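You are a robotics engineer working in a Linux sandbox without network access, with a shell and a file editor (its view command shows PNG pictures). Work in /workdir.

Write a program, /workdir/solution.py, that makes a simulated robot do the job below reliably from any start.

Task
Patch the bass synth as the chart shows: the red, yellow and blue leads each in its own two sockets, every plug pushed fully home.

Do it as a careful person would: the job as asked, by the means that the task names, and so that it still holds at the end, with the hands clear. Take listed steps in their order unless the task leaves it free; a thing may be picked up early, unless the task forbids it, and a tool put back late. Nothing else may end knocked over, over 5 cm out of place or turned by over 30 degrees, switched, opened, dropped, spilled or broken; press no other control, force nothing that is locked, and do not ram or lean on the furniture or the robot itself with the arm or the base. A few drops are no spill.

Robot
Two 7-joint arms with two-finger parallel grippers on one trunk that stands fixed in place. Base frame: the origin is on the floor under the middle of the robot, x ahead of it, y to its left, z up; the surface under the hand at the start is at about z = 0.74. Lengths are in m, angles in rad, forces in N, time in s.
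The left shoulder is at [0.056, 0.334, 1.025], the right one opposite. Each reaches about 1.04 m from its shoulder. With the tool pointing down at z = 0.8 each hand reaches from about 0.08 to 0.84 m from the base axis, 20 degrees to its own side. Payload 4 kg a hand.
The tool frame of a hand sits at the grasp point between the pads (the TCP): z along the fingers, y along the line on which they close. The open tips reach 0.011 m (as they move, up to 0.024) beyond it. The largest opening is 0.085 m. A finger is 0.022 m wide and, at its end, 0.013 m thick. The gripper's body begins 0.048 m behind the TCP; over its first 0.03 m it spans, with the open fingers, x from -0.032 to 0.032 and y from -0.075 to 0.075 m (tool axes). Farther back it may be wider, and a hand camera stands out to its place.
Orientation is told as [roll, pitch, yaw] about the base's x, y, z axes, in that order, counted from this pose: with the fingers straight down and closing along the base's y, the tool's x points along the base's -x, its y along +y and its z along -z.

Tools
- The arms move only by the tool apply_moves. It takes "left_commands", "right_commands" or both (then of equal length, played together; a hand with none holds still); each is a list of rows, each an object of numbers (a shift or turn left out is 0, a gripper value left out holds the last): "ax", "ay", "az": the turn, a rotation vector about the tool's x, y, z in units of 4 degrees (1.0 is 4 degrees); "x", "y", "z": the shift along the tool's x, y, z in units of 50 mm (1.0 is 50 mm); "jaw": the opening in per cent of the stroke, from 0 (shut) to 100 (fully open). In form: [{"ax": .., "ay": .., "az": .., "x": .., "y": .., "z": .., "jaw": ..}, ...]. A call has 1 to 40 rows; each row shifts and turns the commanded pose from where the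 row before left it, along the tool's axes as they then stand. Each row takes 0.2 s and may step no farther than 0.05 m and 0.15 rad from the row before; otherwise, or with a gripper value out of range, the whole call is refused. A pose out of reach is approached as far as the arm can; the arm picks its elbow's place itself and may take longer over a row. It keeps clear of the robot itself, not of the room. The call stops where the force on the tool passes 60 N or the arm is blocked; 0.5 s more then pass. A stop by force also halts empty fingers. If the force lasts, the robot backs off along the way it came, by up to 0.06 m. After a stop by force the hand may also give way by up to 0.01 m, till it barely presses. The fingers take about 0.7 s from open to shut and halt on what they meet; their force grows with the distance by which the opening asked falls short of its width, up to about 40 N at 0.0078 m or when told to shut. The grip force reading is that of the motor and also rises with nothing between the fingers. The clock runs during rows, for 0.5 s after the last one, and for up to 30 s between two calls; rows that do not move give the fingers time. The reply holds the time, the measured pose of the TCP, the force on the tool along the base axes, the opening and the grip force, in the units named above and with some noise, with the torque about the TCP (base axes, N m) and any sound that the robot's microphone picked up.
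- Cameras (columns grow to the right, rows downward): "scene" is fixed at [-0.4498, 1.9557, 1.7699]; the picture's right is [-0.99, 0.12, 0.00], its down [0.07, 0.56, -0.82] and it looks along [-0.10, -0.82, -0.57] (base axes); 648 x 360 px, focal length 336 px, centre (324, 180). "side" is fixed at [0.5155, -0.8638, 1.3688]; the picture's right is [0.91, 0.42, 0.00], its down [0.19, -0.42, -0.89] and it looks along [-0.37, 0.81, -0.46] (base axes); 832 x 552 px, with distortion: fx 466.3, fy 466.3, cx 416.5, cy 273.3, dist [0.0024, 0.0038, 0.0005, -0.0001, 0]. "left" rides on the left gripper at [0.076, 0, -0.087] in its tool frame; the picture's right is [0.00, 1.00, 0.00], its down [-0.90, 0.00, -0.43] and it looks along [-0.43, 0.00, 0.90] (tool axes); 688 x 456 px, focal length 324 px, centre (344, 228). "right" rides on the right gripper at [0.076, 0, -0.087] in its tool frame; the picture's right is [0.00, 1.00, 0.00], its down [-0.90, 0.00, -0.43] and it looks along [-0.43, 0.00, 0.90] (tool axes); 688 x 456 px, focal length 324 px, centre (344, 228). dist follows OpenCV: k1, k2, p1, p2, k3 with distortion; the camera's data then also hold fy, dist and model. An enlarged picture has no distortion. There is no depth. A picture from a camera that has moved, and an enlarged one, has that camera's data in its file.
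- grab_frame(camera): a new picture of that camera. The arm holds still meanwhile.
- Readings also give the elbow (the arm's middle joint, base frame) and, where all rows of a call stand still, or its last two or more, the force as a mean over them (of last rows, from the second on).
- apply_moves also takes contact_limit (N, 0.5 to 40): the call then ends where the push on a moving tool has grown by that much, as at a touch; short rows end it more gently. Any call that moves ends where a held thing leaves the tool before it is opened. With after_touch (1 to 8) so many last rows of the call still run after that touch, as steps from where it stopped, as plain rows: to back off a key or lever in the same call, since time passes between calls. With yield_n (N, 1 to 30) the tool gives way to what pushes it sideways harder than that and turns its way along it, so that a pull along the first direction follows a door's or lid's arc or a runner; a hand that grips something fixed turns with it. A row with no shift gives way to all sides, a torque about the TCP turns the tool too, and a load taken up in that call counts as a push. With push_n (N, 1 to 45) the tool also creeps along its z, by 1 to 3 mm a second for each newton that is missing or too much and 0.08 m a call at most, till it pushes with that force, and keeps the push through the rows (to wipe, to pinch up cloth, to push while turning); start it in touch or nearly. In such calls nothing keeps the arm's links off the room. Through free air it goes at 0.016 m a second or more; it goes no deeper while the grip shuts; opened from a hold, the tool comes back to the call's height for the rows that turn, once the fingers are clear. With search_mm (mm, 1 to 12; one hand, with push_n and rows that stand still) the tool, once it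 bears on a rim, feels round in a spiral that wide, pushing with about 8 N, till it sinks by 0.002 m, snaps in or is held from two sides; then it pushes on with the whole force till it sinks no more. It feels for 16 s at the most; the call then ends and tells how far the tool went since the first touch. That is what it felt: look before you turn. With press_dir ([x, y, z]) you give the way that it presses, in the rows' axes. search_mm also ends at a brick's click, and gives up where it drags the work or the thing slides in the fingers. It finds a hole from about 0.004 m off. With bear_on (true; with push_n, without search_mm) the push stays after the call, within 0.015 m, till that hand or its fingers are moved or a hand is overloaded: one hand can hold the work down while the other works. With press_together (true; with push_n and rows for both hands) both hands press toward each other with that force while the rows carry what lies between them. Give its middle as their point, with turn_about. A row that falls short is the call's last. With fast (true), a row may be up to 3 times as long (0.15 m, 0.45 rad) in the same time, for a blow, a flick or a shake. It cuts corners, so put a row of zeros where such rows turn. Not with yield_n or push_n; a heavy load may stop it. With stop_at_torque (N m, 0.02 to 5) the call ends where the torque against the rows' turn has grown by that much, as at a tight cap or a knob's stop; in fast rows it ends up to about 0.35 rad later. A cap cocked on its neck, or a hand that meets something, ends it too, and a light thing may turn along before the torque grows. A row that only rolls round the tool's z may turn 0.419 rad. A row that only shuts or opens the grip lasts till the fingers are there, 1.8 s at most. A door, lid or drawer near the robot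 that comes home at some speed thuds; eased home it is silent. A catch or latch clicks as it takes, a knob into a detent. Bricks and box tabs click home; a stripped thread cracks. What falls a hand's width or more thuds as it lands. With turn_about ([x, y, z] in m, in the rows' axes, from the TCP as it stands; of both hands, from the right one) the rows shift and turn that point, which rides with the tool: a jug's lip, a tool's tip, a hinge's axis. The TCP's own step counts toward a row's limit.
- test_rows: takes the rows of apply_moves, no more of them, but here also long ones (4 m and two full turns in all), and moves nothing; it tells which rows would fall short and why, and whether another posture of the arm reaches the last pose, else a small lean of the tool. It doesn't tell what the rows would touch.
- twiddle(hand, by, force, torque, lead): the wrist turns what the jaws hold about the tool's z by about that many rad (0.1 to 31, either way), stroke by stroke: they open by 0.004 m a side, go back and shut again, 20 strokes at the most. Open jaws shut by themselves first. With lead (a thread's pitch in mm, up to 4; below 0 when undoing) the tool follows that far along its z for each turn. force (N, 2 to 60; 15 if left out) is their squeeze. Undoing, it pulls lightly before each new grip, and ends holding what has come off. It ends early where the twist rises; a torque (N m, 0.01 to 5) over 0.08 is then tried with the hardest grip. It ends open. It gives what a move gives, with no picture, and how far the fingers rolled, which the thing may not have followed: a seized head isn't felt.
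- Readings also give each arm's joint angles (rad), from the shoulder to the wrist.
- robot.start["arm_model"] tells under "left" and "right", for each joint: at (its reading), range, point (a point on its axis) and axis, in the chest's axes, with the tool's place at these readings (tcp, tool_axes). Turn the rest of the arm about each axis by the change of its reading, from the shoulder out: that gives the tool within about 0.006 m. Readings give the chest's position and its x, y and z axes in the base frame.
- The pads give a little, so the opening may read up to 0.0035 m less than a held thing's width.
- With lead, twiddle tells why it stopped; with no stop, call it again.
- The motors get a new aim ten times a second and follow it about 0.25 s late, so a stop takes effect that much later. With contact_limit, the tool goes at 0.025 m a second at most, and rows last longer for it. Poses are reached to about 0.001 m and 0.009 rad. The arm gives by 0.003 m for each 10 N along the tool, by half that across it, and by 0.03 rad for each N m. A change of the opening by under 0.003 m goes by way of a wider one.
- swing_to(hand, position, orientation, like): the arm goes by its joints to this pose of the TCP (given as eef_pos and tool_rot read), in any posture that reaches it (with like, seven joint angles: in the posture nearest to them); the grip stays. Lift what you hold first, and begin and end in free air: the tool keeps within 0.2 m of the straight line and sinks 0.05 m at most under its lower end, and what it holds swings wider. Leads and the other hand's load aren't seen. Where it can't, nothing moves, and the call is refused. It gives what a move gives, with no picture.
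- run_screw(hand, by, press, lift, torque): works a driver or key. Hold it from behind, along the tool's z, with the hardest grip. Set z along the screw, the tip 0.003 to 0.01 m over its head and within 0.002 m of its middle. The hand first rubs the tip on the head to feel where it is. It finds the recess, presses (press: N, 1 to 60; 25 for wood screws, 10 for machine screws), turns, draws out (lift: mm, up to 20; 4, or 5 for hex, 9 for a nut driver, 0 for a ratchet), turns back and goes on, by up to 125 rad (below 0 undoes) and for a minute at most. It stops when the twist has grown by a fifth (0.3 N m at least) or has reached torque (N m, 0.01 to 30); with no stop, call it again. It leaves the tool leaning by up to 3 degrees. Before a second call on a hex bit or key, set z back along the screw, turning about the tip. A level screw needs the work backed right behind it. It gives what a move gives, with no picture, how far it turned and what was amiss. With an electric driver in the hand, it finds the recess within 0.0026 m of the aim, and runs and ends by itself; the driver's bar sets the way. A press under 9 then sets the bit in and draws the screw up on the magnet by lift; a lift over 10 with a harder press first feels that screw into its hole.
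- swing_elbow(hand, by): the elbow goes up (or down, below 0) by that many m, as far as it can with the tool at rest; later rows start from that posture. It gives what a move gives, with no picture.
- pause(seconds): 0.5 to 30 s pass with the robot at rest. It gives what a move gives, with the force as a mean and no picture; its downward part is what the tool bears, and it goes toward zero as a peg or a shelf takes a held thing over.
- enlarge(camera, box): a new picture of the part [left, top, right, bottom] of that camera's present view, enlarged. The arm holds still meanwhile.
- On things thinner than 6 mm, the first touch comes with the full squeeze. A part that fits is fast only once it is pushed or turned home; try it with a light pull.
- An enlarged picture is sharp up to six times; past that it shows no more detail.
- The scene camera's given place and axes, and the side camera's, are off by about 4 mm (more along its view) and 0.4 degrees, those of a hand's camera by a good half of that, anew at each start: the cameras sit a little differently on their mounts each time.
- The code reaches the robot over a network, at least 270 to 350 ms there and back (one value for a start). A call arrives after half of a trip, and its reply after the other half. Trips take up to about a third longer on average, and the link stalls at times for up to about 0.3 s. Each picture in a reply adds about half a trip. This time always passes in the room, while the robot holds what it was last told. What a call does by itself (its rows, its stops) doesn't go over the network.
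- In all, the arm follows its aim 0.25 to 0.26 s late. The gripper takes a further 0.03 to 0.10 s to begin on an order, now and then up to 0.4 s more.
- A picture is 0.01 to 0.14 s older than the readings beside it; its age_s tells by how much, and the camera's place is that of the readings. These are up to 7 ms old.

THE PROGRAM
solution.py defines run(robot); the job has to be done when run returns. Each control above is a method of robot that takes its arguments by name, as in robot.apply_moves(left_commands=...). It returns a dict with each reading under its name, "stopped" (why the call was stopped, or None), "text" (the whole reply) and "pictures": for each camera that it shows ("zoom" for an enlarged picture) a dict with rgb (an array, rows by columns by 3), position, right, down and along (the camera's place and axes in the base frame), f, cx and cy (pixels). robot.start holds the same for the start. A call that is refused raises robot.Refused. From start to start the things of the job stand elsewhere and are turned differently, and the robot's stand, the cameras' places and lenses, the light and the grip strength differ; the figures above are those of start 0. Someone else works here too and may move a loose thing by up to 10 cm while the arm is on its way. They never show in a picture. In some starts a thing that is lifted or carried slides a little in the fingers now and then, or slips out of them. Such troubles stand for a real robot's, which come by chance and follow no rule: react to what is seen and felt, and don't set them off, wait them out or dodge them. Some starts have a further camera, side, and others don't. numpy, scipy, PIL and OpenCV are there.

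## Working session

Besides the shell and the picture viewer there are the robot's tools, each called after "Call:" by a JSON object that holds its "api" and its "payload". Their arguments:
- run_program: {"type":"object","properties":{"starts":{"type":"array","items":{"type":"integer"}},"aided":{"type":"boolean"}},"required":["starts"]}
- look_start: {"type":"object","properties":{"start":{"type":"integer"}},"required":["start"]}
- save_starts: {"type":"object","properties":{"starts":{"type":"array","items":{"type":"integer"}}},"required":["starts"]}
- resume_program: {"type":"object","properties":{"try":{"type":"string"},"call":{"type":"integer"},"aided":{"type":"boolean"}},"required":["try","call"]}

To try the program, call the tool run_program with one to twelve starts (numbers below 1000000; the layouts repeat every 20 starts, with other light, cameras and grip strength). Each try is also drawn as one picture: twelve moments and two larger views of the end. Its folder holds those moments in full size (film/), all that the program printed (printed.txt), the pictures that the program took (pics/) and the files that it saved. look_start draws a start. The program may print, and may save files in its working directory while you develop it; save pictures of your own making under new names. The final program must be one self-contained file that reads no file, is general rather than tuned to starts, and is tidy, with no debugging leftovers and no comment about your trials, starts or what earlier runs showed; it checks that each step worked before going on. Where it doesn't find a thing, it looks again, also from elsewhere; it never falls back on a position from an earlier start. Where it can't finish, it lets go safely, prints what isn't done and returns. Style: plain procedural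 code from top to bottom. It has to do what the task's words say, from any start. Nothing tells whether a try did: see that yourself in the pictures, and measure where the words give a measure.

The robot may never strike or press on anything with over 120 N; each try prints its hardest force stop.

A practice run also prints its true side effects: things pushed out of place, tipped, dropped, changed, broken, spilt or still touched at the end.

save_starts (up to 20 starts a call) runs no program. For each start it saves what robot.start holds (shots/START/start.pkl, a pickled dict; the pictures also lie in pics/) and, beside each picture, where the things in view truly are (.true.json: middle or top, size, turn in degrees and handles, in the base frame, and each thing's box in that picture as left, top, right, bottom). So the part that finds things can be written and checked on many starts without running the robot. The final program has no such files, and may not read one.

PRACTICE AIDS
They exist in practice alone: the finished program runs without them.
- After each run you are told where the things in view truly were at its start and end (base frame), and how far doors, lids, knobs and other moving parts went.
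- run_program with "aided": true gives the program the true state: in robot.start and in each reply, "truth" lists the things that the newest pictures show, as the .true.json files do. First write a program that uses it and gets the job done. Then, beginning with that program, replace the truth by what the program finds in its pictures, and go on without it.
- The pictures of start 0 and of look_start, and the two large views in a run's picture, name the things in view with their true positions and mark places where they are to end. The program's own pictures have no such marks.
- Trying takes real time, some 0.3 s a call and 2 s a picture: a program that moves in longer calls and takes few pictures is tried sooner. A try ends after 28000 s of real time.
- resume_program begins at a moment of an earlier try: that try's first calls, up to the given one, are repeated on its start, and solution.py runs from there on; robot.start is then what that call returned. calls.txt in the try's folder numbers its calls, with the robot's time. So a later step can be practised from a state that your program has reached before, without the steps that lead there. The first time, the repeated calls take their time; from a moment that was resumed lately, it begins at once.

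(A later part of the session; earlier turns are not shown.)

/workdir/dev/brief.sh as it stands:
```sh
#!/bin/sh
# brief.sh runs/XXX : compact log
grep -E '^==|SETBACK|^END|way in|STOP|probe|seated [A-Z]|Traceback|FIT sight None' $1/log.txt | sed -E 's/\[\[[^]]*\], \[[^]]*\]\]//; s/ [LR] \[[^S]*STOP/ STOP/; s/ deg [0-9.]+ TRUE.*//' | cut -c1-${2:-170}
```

```bash
cd /workdir && sed -n 860,1500p dev/core.py
```

```text
def measure_grip(cell, hand, colour, view=None, tip_height=None):
    """Sees how the plug sits in the fingers now; tells whether it can be pushed home like that."""
    if not fit_for_socket(cell.held[hand]):
        return False
    axes = pose(cell, hand)[1]
    expected = in_world(cell, hand, cell.held[hand])
    view = tinted(view or look(cell, hand, expected[0], 3.0), colour, 0.12)
    sight = unit(expected[0] - view['eye'])
    across = np.cross(axes[:, 1], sight)
    trials = np.array([[expected[0] + across * slide + sight * depth, Rot.from_rotvec(axes[:, 1] * turn).apply(expected[1])]
                       for slide in np.arange(-0.012, 0.0121, 0.001) for depth in np.arange(-0.012, 0.0121, 0.004)
                       for turn in np.radians(np.arange(-28, 45, 4))])
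    trials = trials[trials[:, 1] @ across * np.sign(across @ axes[:, 0]) < -0.13]
    change = np.linalg.norm(trials - expected, axis=2) @ [3.0, 0.25]
    plug = trials[np.argmax(agreement([view], trials, 0.0008) - change)]
    stiffness = np.array([np.diag([400.0, 1000, 400]) @ axes.T, np.diag([5.0, 100, 5]) @ axes.T])
    if tip_height is not None:
        expected[0, 2] = tip_height + MIDDLE
        stiffness[0] = np.diag([200.0, 200, 10000])
    plug = fit_plug([view], plug, expected, stiffness)
    trace_fit(cell, 'grip', [view], plug, expected, hand)  #DEV
    if agreement([view], plug) < 0.55:
        return False
    cell.held[hand] = in_tool(cell, hand, plug)
    return fit_for_socket(cell.held[hand])


def let_go(cell, hand):
    set_jaw(cell, hand, OPEN)
    cell.held.pop(hand, None)
    cell.unfit.discard(hand)
    shift(cell, hand, -0.04 * pose(cell, hand)[1][:, 2], 0.005, contact_limit=5)


def station(cell):
    """The place over the table in front of the synth where a lead is taken in both hands."""
    return np.array([np.clip(cell.synth[0] - 0.18, 0.37, 0.46), 0.0, TABLE])


def carrying(hand, grip, slant):
    """Tool axes with which a held plug's tip points about so far outward from straight down."""
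    return leaning(hand, np.pi / 2, np.clip(grip_angle(grip) - slant, -0.5, 0.6))


def hanging_from(plug):
    """About where the other plug of a lead hangs from this one."""
    return np.array([plug[0] - 0.085 * unit(plug[1] * [1, 1, 0]) - (0.29 + 0.09 * plug[1, 2]) * UP, -UP])


def lifted_pose(cell, hand):
    """The pose in which a hand lets the lead's other plug hang over the station."""
    axes = carrying(hand, cell.held[hand], np.radians(45))
    below = hanging_from(cell.held[hand] @ axes.T)[0]
    return station(cell) + [0, 0.13 * SIDE[hand], 0.125 - below[2]], axes


def side_by_side(cell):
    """Brings the hands that hold plugs next to each other over the station."""
    rise(cell, cell.held, 0.88)
    glide(cell, {hand: upright(hand, nominal_grip(), station(cell) + [0, 0.09 * SIDE[hand], 0.15], np.pi / 2)
                 for hand in cell.held}, 0.018)


def hand_over(cell, colour, holder):
    """Lifts a lead by the plug in one hand and takes its other plug with the free hand."""
    rise(cell, [holder], 0.95)
    glide(cell, {holder: lifted_pose(cell, holder)}, 0.012)
    cell.reading = cell.robot.pause(seconds=5)
    trace_hang(cell, holder)  #DEV
    if not holding(cell, holder):
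        raise Setback(f'the {colour} plug has slipped out of the fingers')
    take(cell, OTHER[holder], colour, hanging_from(in_world(cell, holder, cell.held[holder])))


def give_up_grip(cell, hand):
    """Lets one of two held plugs hang again, so that it can be taken afresh."""
    holder = OTHER[hand]
    axes = leaning(hand, np.pi / 2, GRIP_ANGLE)
    glide(cell, {holder: lifted_pose(cell, holder), hand: (station(cell) + [0, 0.02 * SIDE[hand], 0.13], axes)}, 0.018)
    let_go(cell, hand)
    glide(cell, {hand: (pose(cell, hand)[0] - 0.1 * axes[:, 2], axes)})


def put_down(cell, colour):
    """Lowers the held plugs until they touch, and lets go of them."""
    if cell.held and colour not in cell.seated.values():
        side_by_side(cell)
        glide(cell, {hand: (station(cell) + [-0.02, 0.13 * SIDE[hand], 0.08], carrying(hand, grip, np.pi / 2))
                     for hand, grip in cell.held.items()}, 0.015, 0.03)
    for hand in list(cell.held):
        shift(cell, hand, (TABLE + 0.028 - pose(cell, hand)[0][2]) * UP, 0.005, contact_limit=3)
        let_go(cell, hand)
        go_home(cell, hand)


# ---------------------------------------------------------------- plugging in

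def tip_of(cell, hand):
    middle, axis = in_world(cell, hand, cell.held[hand])
    return middle + MIDDLE * axis


def depth_in(cell, hand):
    """How far the tip of a held plug is below the sockets' mouths."""
    return cell.synth[2] - tip_of(cell, hand)[2]


def look_at_socket(cell, hand, colour, socket, tip_height=None):
    """Measures the synth and the held plug in one picture, so that the camera's own errors cancel."""
    view = look(cell, hand, hole(cell, socket) + 0.045 * UP, 1.6)
    clear = depth_in(cell, hand) < -0.025
    synth = fit_synth(view, cell.synth, [*cell.seated] + [socket] * (not clear), 2)
    trace('  synth', None if synth is None else (synth - cell.synth) * 1000, spot_nuts(view, cell.synth, cell.seated)[0])  #DEV
    if synth is not None:
        cell.synth = synth
    elif clear:
        raise Setback('the sockets are not where they were')
    if not measure_grip(cell, hand, colour, view, tip_height):
        cell.unfit.add(hand)
        raise Setback(f'the {colour} plug has slid in the fingers')


def find_opening(cell, hand, colour, socket, azimuth):
    """Lines the plug up over the socket and lets its tip in, trying again beside it where it meets the rim."""
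    for height in (0.035, 0.008):
        glide(cell, {hand: upright(hand, cell.held[hand], hole(cell, socket) + height * UP, azimuth)}, 0.012)
        look_at_socket(cell, hand, colour, socket)
    back = outward(hand, azimuth)
    for along, aside in ((0, 0), (0, 0), (1.5, 0), (-1.5, 0), (0, 1.3), (0, -1.3), (3, 0), (-3, 0)):
        aim = hole(cell, socket) + 0.001 * (along * back + aside * np.cross(UP, back))
        settle(cell, hand, upright(hand, cell.held[hand], aim + 0.005 * UP, azimuth))
        trace_tip(cell, hand, socket)  #DEV
        shift(cell, hand, -0.019 * UP, contact_limit=7)
        depth = depth_in(cell, hand)
        trace('  probe depth', depth * 1000, force(cell, hand))  #DEV
        if depth > 0.007 or not holding(cell, hand):
            return
        try:
            look_at_socket(cell, hand, colour, socket, cell.synth[2] if depth < 0.004 else None)
        finally:
            shift(cell, hand, (0.007 + max(depth, 0)) * UP)
    cell.unfit.add(hand)
    raise Setback(f'the {colour} plug does not go into {NAMES[socket]}')


def relax(cell, hand):
    """Gives way until the hand neither pushes nor pulls."""
    for _ in range(6):
        if np.linalg.norm(force(cell, hand)) < 2.0:
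            return
        shift(cell, hand, force(cell, hand) * [0.0002, 0.0002, 0.00035], 0.004)


def push_home(cell, hand):
    """Pushes the plug down, giving way sideways, until it goes no farther; tells whether it snapped in."""
    snapped = False
    for _ in range(16):
        left = SHANK - depth_in(cell, hand)
        if force(cell, hand)[2] > (17 if snapped else 30) or left < -0.008 or not holding(cell, hand):
            break
        give = np.clip(force(cell, hand) * [1, 1, 0] * 0.00015, -0.001, 0.001)
        shift(cell, hand, give - (0.002 if snapped else max(0.003, left / 2)) * UP, contact_limit=20)
        snapped = snapped or heard(cell, 'snap')
        trace('  push', depth_in(cell, hand) * 1000, force(cell, hand), snapped)  #DEV
    relax(cell, hand)
    return snapped


def standing_out(cell, view, colour, socket):
    """How far short of home the plug in a socket stands, as the view shows it; None if it shows none."""
    synth = fit_synth(view, cell.synth, [*cell.seated, socket], 2)
    home = np.array([on_synth(cell.synth if synth is None else synth, GRID[socket]) + (MIDDLE - SHANK) * UP, -UP])
    view = tinted(view, colour, (home[0] - view['eye']) @ view['axes'][:, 2])
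    trials = np.array([[home[0] + height * UP, -UP] for height in np.arange(-0.002, 0.027, 0.001)])
    stiffness = np.array([np.diag([10000.0, 10000, 0]), np.eye(3) * 100])
    plug = fit_plug([view], trials[np.argmax(agreement([view], trials, 0.0008))], home, stiffness)
    trace_fit(cell, 'seated ' + NAMES[socket], [view], plug, home)  #DEV
    return plug[0, 2] - home[0, 2] if agreement([view], plug) > 0.55 else None


def finish_plug(cell, hand, colour, socket):
    """Pushes the held plug home, lets go of it and looks how it stands."""
    snapped = push_home(cell, hand)
    let_go(cell, hand)
    height = standing_out(cell, look(cell, hand, hole(cell, socket) + 0.03 * UP, 1.6), colour, socket)
    if snapped or height is not None:
        cell.seated[socket] = colour
        if height is None or height > (0.0015 if snapped else 0.001):
            cell.doubtful.add(socket)
    go_home(cell, hand)


def way_in(cell, hand, grip, socket, seated):
    """The azimuth from which a hand can serve a socket, and the poses that lead to just over it.

    A hand that has far to turn does so more upright, which keeps its wrist away from the shoulder.
    """
    for _, azimuth in approaches(cell, hand, grip, socket, seated)[:8]:
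        path = [upright(hand, grip, hole(cell, socket) + height * UP, azimuth) for height in (0.06, -SHANK)]
        if angle_between(pose(cell, hand)[1], path[0][1]) > 0.7:
            position, axes = between(pose(cell, hand), path[0], 0.6)
            path.insert(0, (position + 0.03 * UP, axes @ Rot.from_rotvec([0, -0.4, 0]).as_matrix()))
        if in_reach(cell, hand, path):
            trace('way in', hand, NAMES[socket], np.degrees(azimuth))  #DEV
            return azimuth, path[:-1]
    raise Setback(f'{NAMES[socket]} is out of reach')


def plug_in(cell, hand, colour, socket):
    """Puts the plug in this hand into a socket and lets go of it."""
    rise(cell, [hand], 0.9)
    azimuth, path = way_in(cell, hand, cell.held[hand], socket, cell.seated)
    for goal in path:
        glide(cell, {hand: goal}, 0.015)
    find_opening(cell, hand, colour, socket, azimuth)
    finish_plug(cell, hand, colour, socket)


def waiting_pose(cell, hand, socket, busy):
    """Where a hand waits with its plug, near its socket, while the other hand serves the socket busy."""
    tips = [hole(cell, busy) + 0.14 * outward(hand, azimuth) + 0.07 * UP for azimuth in np.radians(np.arange(50, 101, 10))]
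    goals = [upright(hand, cell.held[hand], tip, np.pi / 2) for tip in tips]
    return min(goals, key=lambda goal: strain(hand, goal) + 3 * cable_crowding(cell, goal, cell.seated)
               + 10 * np.linalg.norm(goal[0] - hole(cell, socket)))


def plug_in_first(cell, colour):
    """Carries both plugs of a lead to the synth and puts one of them in."""
    turns = best_turns(cell, cell.chart[colour], list(cell.seated))[1]
    if turns is None:
        raise Setback(f'there is no room at the sockets of the {colour} lead')
    (hand, socket), (waiter, later) = turns
    path = way_in(cell, hand, cell.held[hand], socket, cell.seated)[1]
    glide(cell, {hand: path[0], waiter: waiting_pose(cell, waiter, later, socket)}, 0.015)
    plug_in(cell, hand, colour, socket)


def visit(cell, colour, socket):
    """Brings a free hand up to the plug in a socket: (hand, its pose for the grip, the plug or None)."""
    if not cell.held:
        find_synth(cell)
    others = [other for other in cell.seated if other != socket]
    costs = [(way[0], hand) for hand in SIDE if hand not in cell.held
             for way in approaches(cell, hand, nominal_grip(), socket, others)[:1]]
    if not costs:
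        raise Setback(f'there is no room at {NAMES[socket]}')
    hand = min(costs)[1]
    set_jaw(cell, hand, OPEN)
    azimuth, path = way_in(cell, hand, nominal_grip(), socket, others)
    position, axes = upright(hand, nominal_grip(), hole(cell, socket) - 0.02 * UP, azimuth)
    for goal in [(p + 0.05 * UP, a) for p, a in path[:-1]] + [(position - back * axes[:, 2], axes) for back in (0.11, 0.05)]:
        glide(cell, {hand: goal})
    view = look(cell, hand, hole(cell, socket) + 0.03 * UP, 1.6)
    synth = fit_synth(view, cell.synth, cell.seated, 2)
    cell.synth = cell.synth if synth is None else synth
    height = standing_out(cell, view, colour, socket)
    if height is None:
        del cell.seated[socket]
        cell.doubtful.discard(socket)
        raise Setback(f'there is no plug in {NAMES[socket]}')
    tip = hole(cell, socket) + (height - SHANK) * UP
    return hand, upright(hand, nominal_grip(), tip, azimuth), np.array([tip + MIDDLE * UP, -UP])


def push_again(cell, colour, socket):
    """Looks closely at a plug that may not be home, and pushes it in if it is not."""
    hand, goal, plug = visit(cell, colour, socket)
    if plug[0, 2] - cell.synth[2] < MIDDLE - SHANK + 0.001:
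        cell.doubtful.discard(socket)
        go_home(cell, hand)
    elif close_on(cell, hand, colour, plug, goal):
        cell.doubtful.discard(socket)
        finish_plug(cell, hand, colour, socket)


def unplug(cell, colour, socket):
    """Draws a plug out again, so that its lead can be taken afresh in both hands."""
    hand, goal, plug = visit(cell, colour, socket)
    if not close_on(cell, hand, colour, plug, goal):
        raise Setback(f'the plug in {NAMES[socket]} could not be gripped')
    cell.doubtful.add(socket)
    if not shift(cell, hand, 0.05 * UP, contact_limit=30):
        relax(cell, hand)
        let_go(cell, hand)
        raise Setback(f'the plug in {NAMES[socket]} does not come out')
    del cell.seated[socket]
    cell.doubtful.discard(socket)
    rise(cell, cell.held, 0.95)


# ---------------------------------------------------------------- the job

def is_done(cell, colour):
    return all(socket in cell.seated and socket not in cell.doubtful for socket in cell.chart[colour])


def next_step(cell, colour):
    """Takes the next step toward having this lead home in its sockets."""
    filled = [socket for socket in cell.chart[colour] if socket in cell.seated]
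    empty = [socket for socket in cell.chart[colour] if socket not in cell.seated]
    hands = list(cell.held)
    if len(hands) == 2:
        side_by_side(cell)
        unfit = [hand for hand in hands if hand in cell.unfit or not measure_grip(cell, hand, colour)]
        if unfit:
            give_up_grip(cell, unfit[0])
        else:
            plug_in_first(cell, colour)
    elif not empty:
        push_again(cell, colour, min(cell.doubtful.intersection(filled)))
    elif filled and hands and hands[0] not in cell.unfit:
        plug_in(cell, hands[0], colour, empty[0])
    elif filled:
        unplug(cell, colour, filled[0])
    elif hands:
        hand_over(cell, colour, hands[0])
    else:
        hand, plug = easiest_plug(cell, colour)
        take(cell, hand, colour, plug)


def recover(cell, colour, setbacks):
    """Notes which plugs are still held and clears the free hands away; after several setbacks, lays the lead down."""
    for hand in list(cell.held):
        if not holding(cell, hand):
            let_go(cell, hand)
    for hand in SIDE:
        if hand not in cell.held:
            go_home(cell, hand)
    if setbacks % 3 == 0:
        put_down(cell, colour)
    if len(cell.held) < 2:
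        find_synth(cell)


def patch(cell, colour):
    """Works on one lead until both its plugs are home, or leaves it lying."""
    setbacks, troubled = 0, False
    for _ in range(40):
        try:
            if troubled:
                troubled = False
                recover(cell, colour, setbacks)
            if is_done(cell, colour) or setbacks >= 9:
                break
            trace_state(cell, colour)  #DEV
            next_step(cell, colour)
        except (Setback, cell.robot.Refused) as setback:
            print(f'{colour} lead: {setback}')
            trace('SETBACK', colour, setback)  #DEV
            setbacks, troubled = setbacks + 1, True
    try:
        put_down(cell, colour)
    except (Setback, cell.robot.Refused):
        for hand in list(cell.held):
            let_go(cell, hand)


def review(cell):
    """Looks over the plugs from both sides, and marks those that are not seen to be home."""
    cell.doubtful.update(cell.seated)
    for hand, azimuth in (('right', 80), ('left', 80), ('right', 50), ('left', 50)):
        if not cell.doubtful:
            return
        target = on_synth(cell.synth, GRID.mean(0)) + 0.02 * UP
        try:
            glide(cell, {hand: viewing(cell, hand, target, np.radians(azimuth), np.radians(38), 0.33)}, slack=0.04)
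            view = look(cell, hand, target, 2.6)
            for socket in list(cell.doubtful):
                height = standing_out(cell, view, cell.seated[socket], socket)
                if height is not None and height < 0.002:
                    cell.doubtful.discard(socket)
        except Setback:
            pass
        go_home(cell, hand)


def get_ready(cell):
    """Brings the hands up, finds the synth, sets the cameras right and reads the chart."""
    if not cell.posture:
        glide(cell, {hand: (np.array([0.42, 0.3 * SIDE[hand], 1.12]), pose(cell, hand)[1]) for hand in SIDE}, 0.03)
    for hand in SIDE:
        swing_home(cell, hand)
    if not find_synth(cell):
        raise Setback('the synth was not found')
    for hand in ('right', 'left'):
        calibrate(cell, hand)
        if hand == 'left':
            find_chart(cell, hand)
        go_home(cell, hand)


def run(robot):
    cell = SimpleNamespace(robot=robot, reading=robot.start, camera={}, grey={}, posture={}, mount={}, chart=None, leads={},
                           synth=np.array([0, 0, NUT_TOP, 0]), held={}, unfit=set(), seated={}, doubtful=set(), mistaken=[])
    for hand in SIDE:
        position, axes = pose(cell, hand)
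        view = make_view(robot.start['pictures'][hand])
        cell.camera[hand] = dict(view, eye=(view['eye'] - position) @ axes, axes=axes.T @ view['axes'])
        cell.mount[hand], cell.grey[hand] = np.zeros(6), table_grey(view)
    for _ in range(4):
        try:
            get_ready(cell)
            break
        except (Setback, robot.Refused) as setback:
            print(setback)
            trace('SETBACK', setback)  #DEV
    else:
        print('Not done: no lead is patched.')
        return
    order = lead_order(cell)
    trace('chart', cell.chart, order)  #DEV
    for _ in range(3):
        for colour in order:
            patch(cell, colour)
        review(cell)
        if all(is_done(cell, colour) for colour in COLOURS):
            print('All three leads are patched.')
            return
    print('Not done:', ', '.join(f'the {colour} lead' for colour in COLOURS if not is_done(cell, colour)))
```

```bash
cd /workdir && cat dev/hook.py dev/seg.sh dev/sum.sh dev/build.sh dev/resume.sh; ls runs/016_start12 | head -20; grep -n "SETBACK\|== " runs/016_start12/log.txt | head -40
```

```text
# ======================= dev hooks
import sys, pickle, time
np.set_printoptions(precision=4, suppress=True, linewidth=220)
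LOG = open('log.txt', 'w', buffering=1)
DEV = SimpleNamespace(n=0, truth=[], cell=None, calls=0)
def _fmt(a):
    if isinstance(a, (float, np.floating)): return f'{a:.3f}'
    if isinstance(a, np.ndarray): return str(np.round(a, 4 if np.abs(a).max(initial=0) < 1.5 else 1).tolist())
    if isinstance(a, (list, tuple)): return '(' + ', '.join(_fmt(b) for b in a) + ')'
    if isinstance(a, dict): return '{' + ', '.join(f'{k}: {_fmt(b)}' for k, b in a.items()) + '}'
    return str(a)
def trace(*a):
    print(*[_fmt(b) for b in a], file=LOG)
def trace_move(cell, rows):
    r = cell.reading; DEV.cell = cell
    f = sys._getframe(1); names = []
    while f and len(names) < 4:
        names.append(f.f_code.co_name); f = f.f_back
    extra = [l for l in r['text'].split('\n') if l and not l.startswith(('left', 'right', 'chest', 'time', 'stopped'))]
    print(f"~{r['time']:.1f} #{cell.robot.calls} {'<'.join(names[1:])}", *[f"{h[0].upper()} {r[h + '_eef_pos']} F{r[h + '_ft_force']} o{r[h + '_opening']} q{np.round(r[h + '_joint angles'], 1).tolist()} e{r[h + '_elbow'][2]:.2f}" for h in rows], ('STOP ' + r['stopped'][:110]) if r['stopped'] else '', *extra, file=LOG)
def trace_picture(cell, hand, picture):
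    DEV.n += 1; DEV.cell = cell
    ok, png = cv2.imencode('.png', picture['rgb'][:, :, ::-1])
    d = dict({k: v for k, v in picture.items() if k != 'rgb'}, png=png, mount=cell.mount[hand], grey=cell.grey[hand], pose=pose(cell, hand), hand=hand,
             synth=cell.synth.copy(), held=dict(cell.held), seated=dict(cell.seated), truth=cell.robot.truth, caller=sys._getframe(2).f_code.co_name)
    pickle.dump(d, open(f'v{DEV.n:03d}.pkl', 'wb'))
    picture['n'] = DEV.n
    print(f'[v{DEV.n:03d} {hand} {d["caller"]}]', file=LOG)
def _true_plug(cell, centre):
    t = [t for t in cell.robot.truth if t['name'] == 'patch plug']
    return min(t, key=lambda t: np.linalg.norm(t['centre'] - centre)) if t else None
def trace_fit(cell, what, views, plug, ref=None, hand=None):
    if plug is None:
        return trace(' FIT', what, None)
    centre = plug[0] + plug[1] * (MIDDLE - 0.039); t = _true_plug(cell, centre)
    msg = [' FIT', what, agreement(views, plug), plug]
    if ref is not None: msg += ['d', np.round((plug[0] - ref[0]) * 1000, 1) + 0.0, 'deg', np.degrees(np.arccos(min(1, plug[1] @ ref[1])))]
    if t: msg += ['TRUE err', np.round((centre - t['centre']) * 1000, 1), 'tilt', np.degrees(np.arccos(abs(plug[1, 2]))), t['tilt']]
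    if hand:
        g = in_tool(cell, hand, plug); s = -g[0, 0] / g[1, 0]
        msg += ['theta', np.degrees(np.arctan2(-g[1, 0], g[1, 2])), 'slid', s * 1000, 'g', (g[0, 2] + s * g[1, 2]) * 1000, 'y', g[0, 1] * 1000]
    trace(*msg)
    for v in views:
        im = np.ascontiguousarray(v['rgb'][:, :, ::-1]).copy()
        pts, _, shown = outline(plug, v['eye'])
        for u in project(v, pts[shown]): cv2.circle(im, tuple(int(k) for k in np.round(u)), 2, (0, 255, 0), -1)
        cv2.circle(im, tuple(int(k) for k in np.round(project(v, plug[0] + plug[1] * MIDDLE))), 3, (255, 0, 255), -1)
        cv2.imwrite(f"f{v['picture']['n']:03d}.jpg", im)
def trace_tip(cell, hand, socket):
    trace('  tip-hole', (tip_of(cell, hand) - hole(cell, socket)) * 1000)
def trace_hang(cell, holder):
    if not HANG: return
    for k in range(6):
        cell.robot.grab_frame(camera='scene')
        a = in_world(cell, holder, cell.held[holder])
        trace('  hang', [(np.array(t['centre']) - a[0], t['tilt'], t['yaw']) for t in cell.robot.truth if t['name'] == 'patch plug' and t['centre'][2] > 0.76], a[1])
def trace_state(cell, colour):
    d = {k: v for k, v in vars(cell).items() if k not in ('robot', 'reading')}
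    pickle.dump(d, open(f's{cell.robot.calls:03d}.pkl', 'wb'))
    trace(f'== step #{cell.robot.calls} t={cell.reading["time"]:.0f}', colour, 'held', list(cell.held), 'unfit', list(cell.unfit), 'seated', list(cell.seated), 'doubtful', list(cell.doubtful))
HANG = False
class _Spy:
    def __init__(self, robot):
        self._r = robot; self.start = robot.start; self.Refused = robot.Refused; self.truth = robot.start.get('truth', []); self.calls = 0
    def __getattr__(self, name):
        def call(**kw):
            r = getattr(self._r, name)(**kw); self.calls += 1
            if r.get('pictures') and 'truth' in r: self.truth = r['truth']
            return r
        return call
_run = run
def run(robot):
    t = time.process_time()
    try:
        _run(_Spy(robot))
    finally:
        trace('END cpu', time.process_time() - t)
#!/bin/sh
# seg.sh run pattern before after [width]
grep -m1 -B$3 -A$4 -E "$2" runs/$1/log.txt | grep -v '^  reach every' | sed -E 's/ F\[/ F[/; s/, /,/g; s/stopped in row/row/; s/the force on the tool changed by as much as was asked.*/TOUCH/' | cut -c1-${5:-230}
#!/bin/sh
for r in runs/$1_start*; do echo $r $(stat -c %y $r/v001.pkl $r/log.txt | cut -c12-19) $(grep -c '^== step' $r/log.txt) steps, probes $(grep 'probe depth' $r/log.txt | awk '{printf "%.0f ", $3}'); sh dev/brief.sh $r 150 | grep -E 'SETBACK|STOP|None' | grep -v -E 'close_on<take STOP|push_home.* STOP|find_opening.* STOP' | uniq -c | head -${2:-8}; done
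#!/bin/sh
# build.sh dev [extra.py] | final
cd /workdir
if [ "$1" = final ]; then grep -v '#DEV' dev/core.py > solution.py; else cat dev/core.py dev/hook.py $2 > solution.py; fi
python -m py_compile solution.py && wc -l solution.py
#!/bin/sh
# resume.sh runs/XXX call [extra.py] : builds solution.py that goes on from the saved state
cd /workdir
python - $1 $2 <<'PY'
import sys,base64
b=base64.b64encode(open(f'{sys.argv[1]}/s{int(sys.argv[2]):03d}.pkl','rb').read()).decode()
open('/tmp/x_resume.py','w').write(f'''
def _run(robot):
    import base64
    cell = SimpleNamespace(robot=robot, reading=robot.start, **pickle.loads(base64.b64decode("{b}")))
    robot.calls = {sys.argv[2]}
    if 'left_eef_pos' not in cell.reading: cell.reading = robot.pause(seconds=0.5)
    _go_on(cell)
def _go_on(cell):
    for colour in lead_order(cell):
        patch(cell, colour)
    review(cell)
    print([c for c in COLOURS if is_done(cell, c)])
''')
PY
sh dev/build.sh dev "/tmp/x_resume.py $3"
calls.txt
f011.jpg
f012.jpg
f013.jpg
f014.jpg
f015.jpg
f016.jpg
f017.jpg
f018.jpg
f019.jpg
f020.jpg
f021.jpg
f022.jpg
f023.jpg
f024.jpg
f025.jpg
f026.jpg
f027.jpg
f028.jpg
f031.jpg
28:== step #21 t=59 blue held () unfit () seated () doubtful ()
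50:== step #38 t=86 blue held (right) unfit () seated () doubtful ()
71:== step #56 t=132 blue held (right, left) unfit () seated () doubtful ()
79:== step #62 t=146 blue held (left) unfit () seated () doubtful ()
110:== step #88 t=183 blue held (left, right) unfit () seated () doubtful ()
121:== step #96 t=200 blue held (right) unfit () seated () doubtful ()
145:SETBACK blue a pose was not reached
150:== step #122 t=260 blue held (right) unfit () seated () doubtful ()
171:SETBACK blue a pose was not reached
174:SETBACK blue it found no way there; nothing moved
177:SETBACK blue it found no way there; nothing moved
180:SETBACK blue it found no way there; nothing moved
183:SETBACK blue it found no way there; nothing moved
186:SETBACK blue it found no way there; nothing moved
189:SETBACK blue it found no way there; nothing moved
192:SETBACK blue it found no way there; nothing moved
195:SETBACK blue it found no way there; nothing moved
198:SETBACK blue it found no way there; nothing moved
201:SETBACK blue it found no way there; nothing moved
204:SETBACK blue it found no way there; nothing moved
207:SETBACK blue it found no way there; nothing moved
210:SETBACK blue it found no way there; nothing moved
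213:SETBACK blue it found no way there; nothing moved
216:SETBACK blue it found no way there; nothing moved
219:SETBACK blue it found no way there; nothing moved
222:SETBACK blue it found no way there; nothing moved
225:SETBACK blue it found no way there; nothing moved
238:== step #189 t=392 yellow held () unfit () seated () doubtful ()
260:== step #206 t=416 yellow held (right) unfit () seated () doubtful ()
304:== step #243 t=478 yellow held (right, left) unfit () seated () doubtful ()
351:== step #272 t=522 yellow held (right) unfit () seated (9) doubtful ()
388:== step #295 t=557 red held () unfit () seated (9, 7) doubtful ()
410:== step #312 t=581 red held (right) unfit () seated (9, 7) doubtful ()
430:== step #329 t=615 red held (right, left) unfit () seated (9, 7) doubtful ()
480:== step #361 t=663 red held (right) unfit () seated (9, 7, 8) doubtful ()
489:SETBACK red the sockets are not where they were
492:== step #369 t=670 red held (right) unfit () seated (9, 7, 8) doubtful ()
501:SETBACK red the sockets are not where they were
509:== step #381 t=693 red held (right) unfit () seated (9, 7, 8) doubtful ()
518:SETBACK red the sockets are not where they were
```

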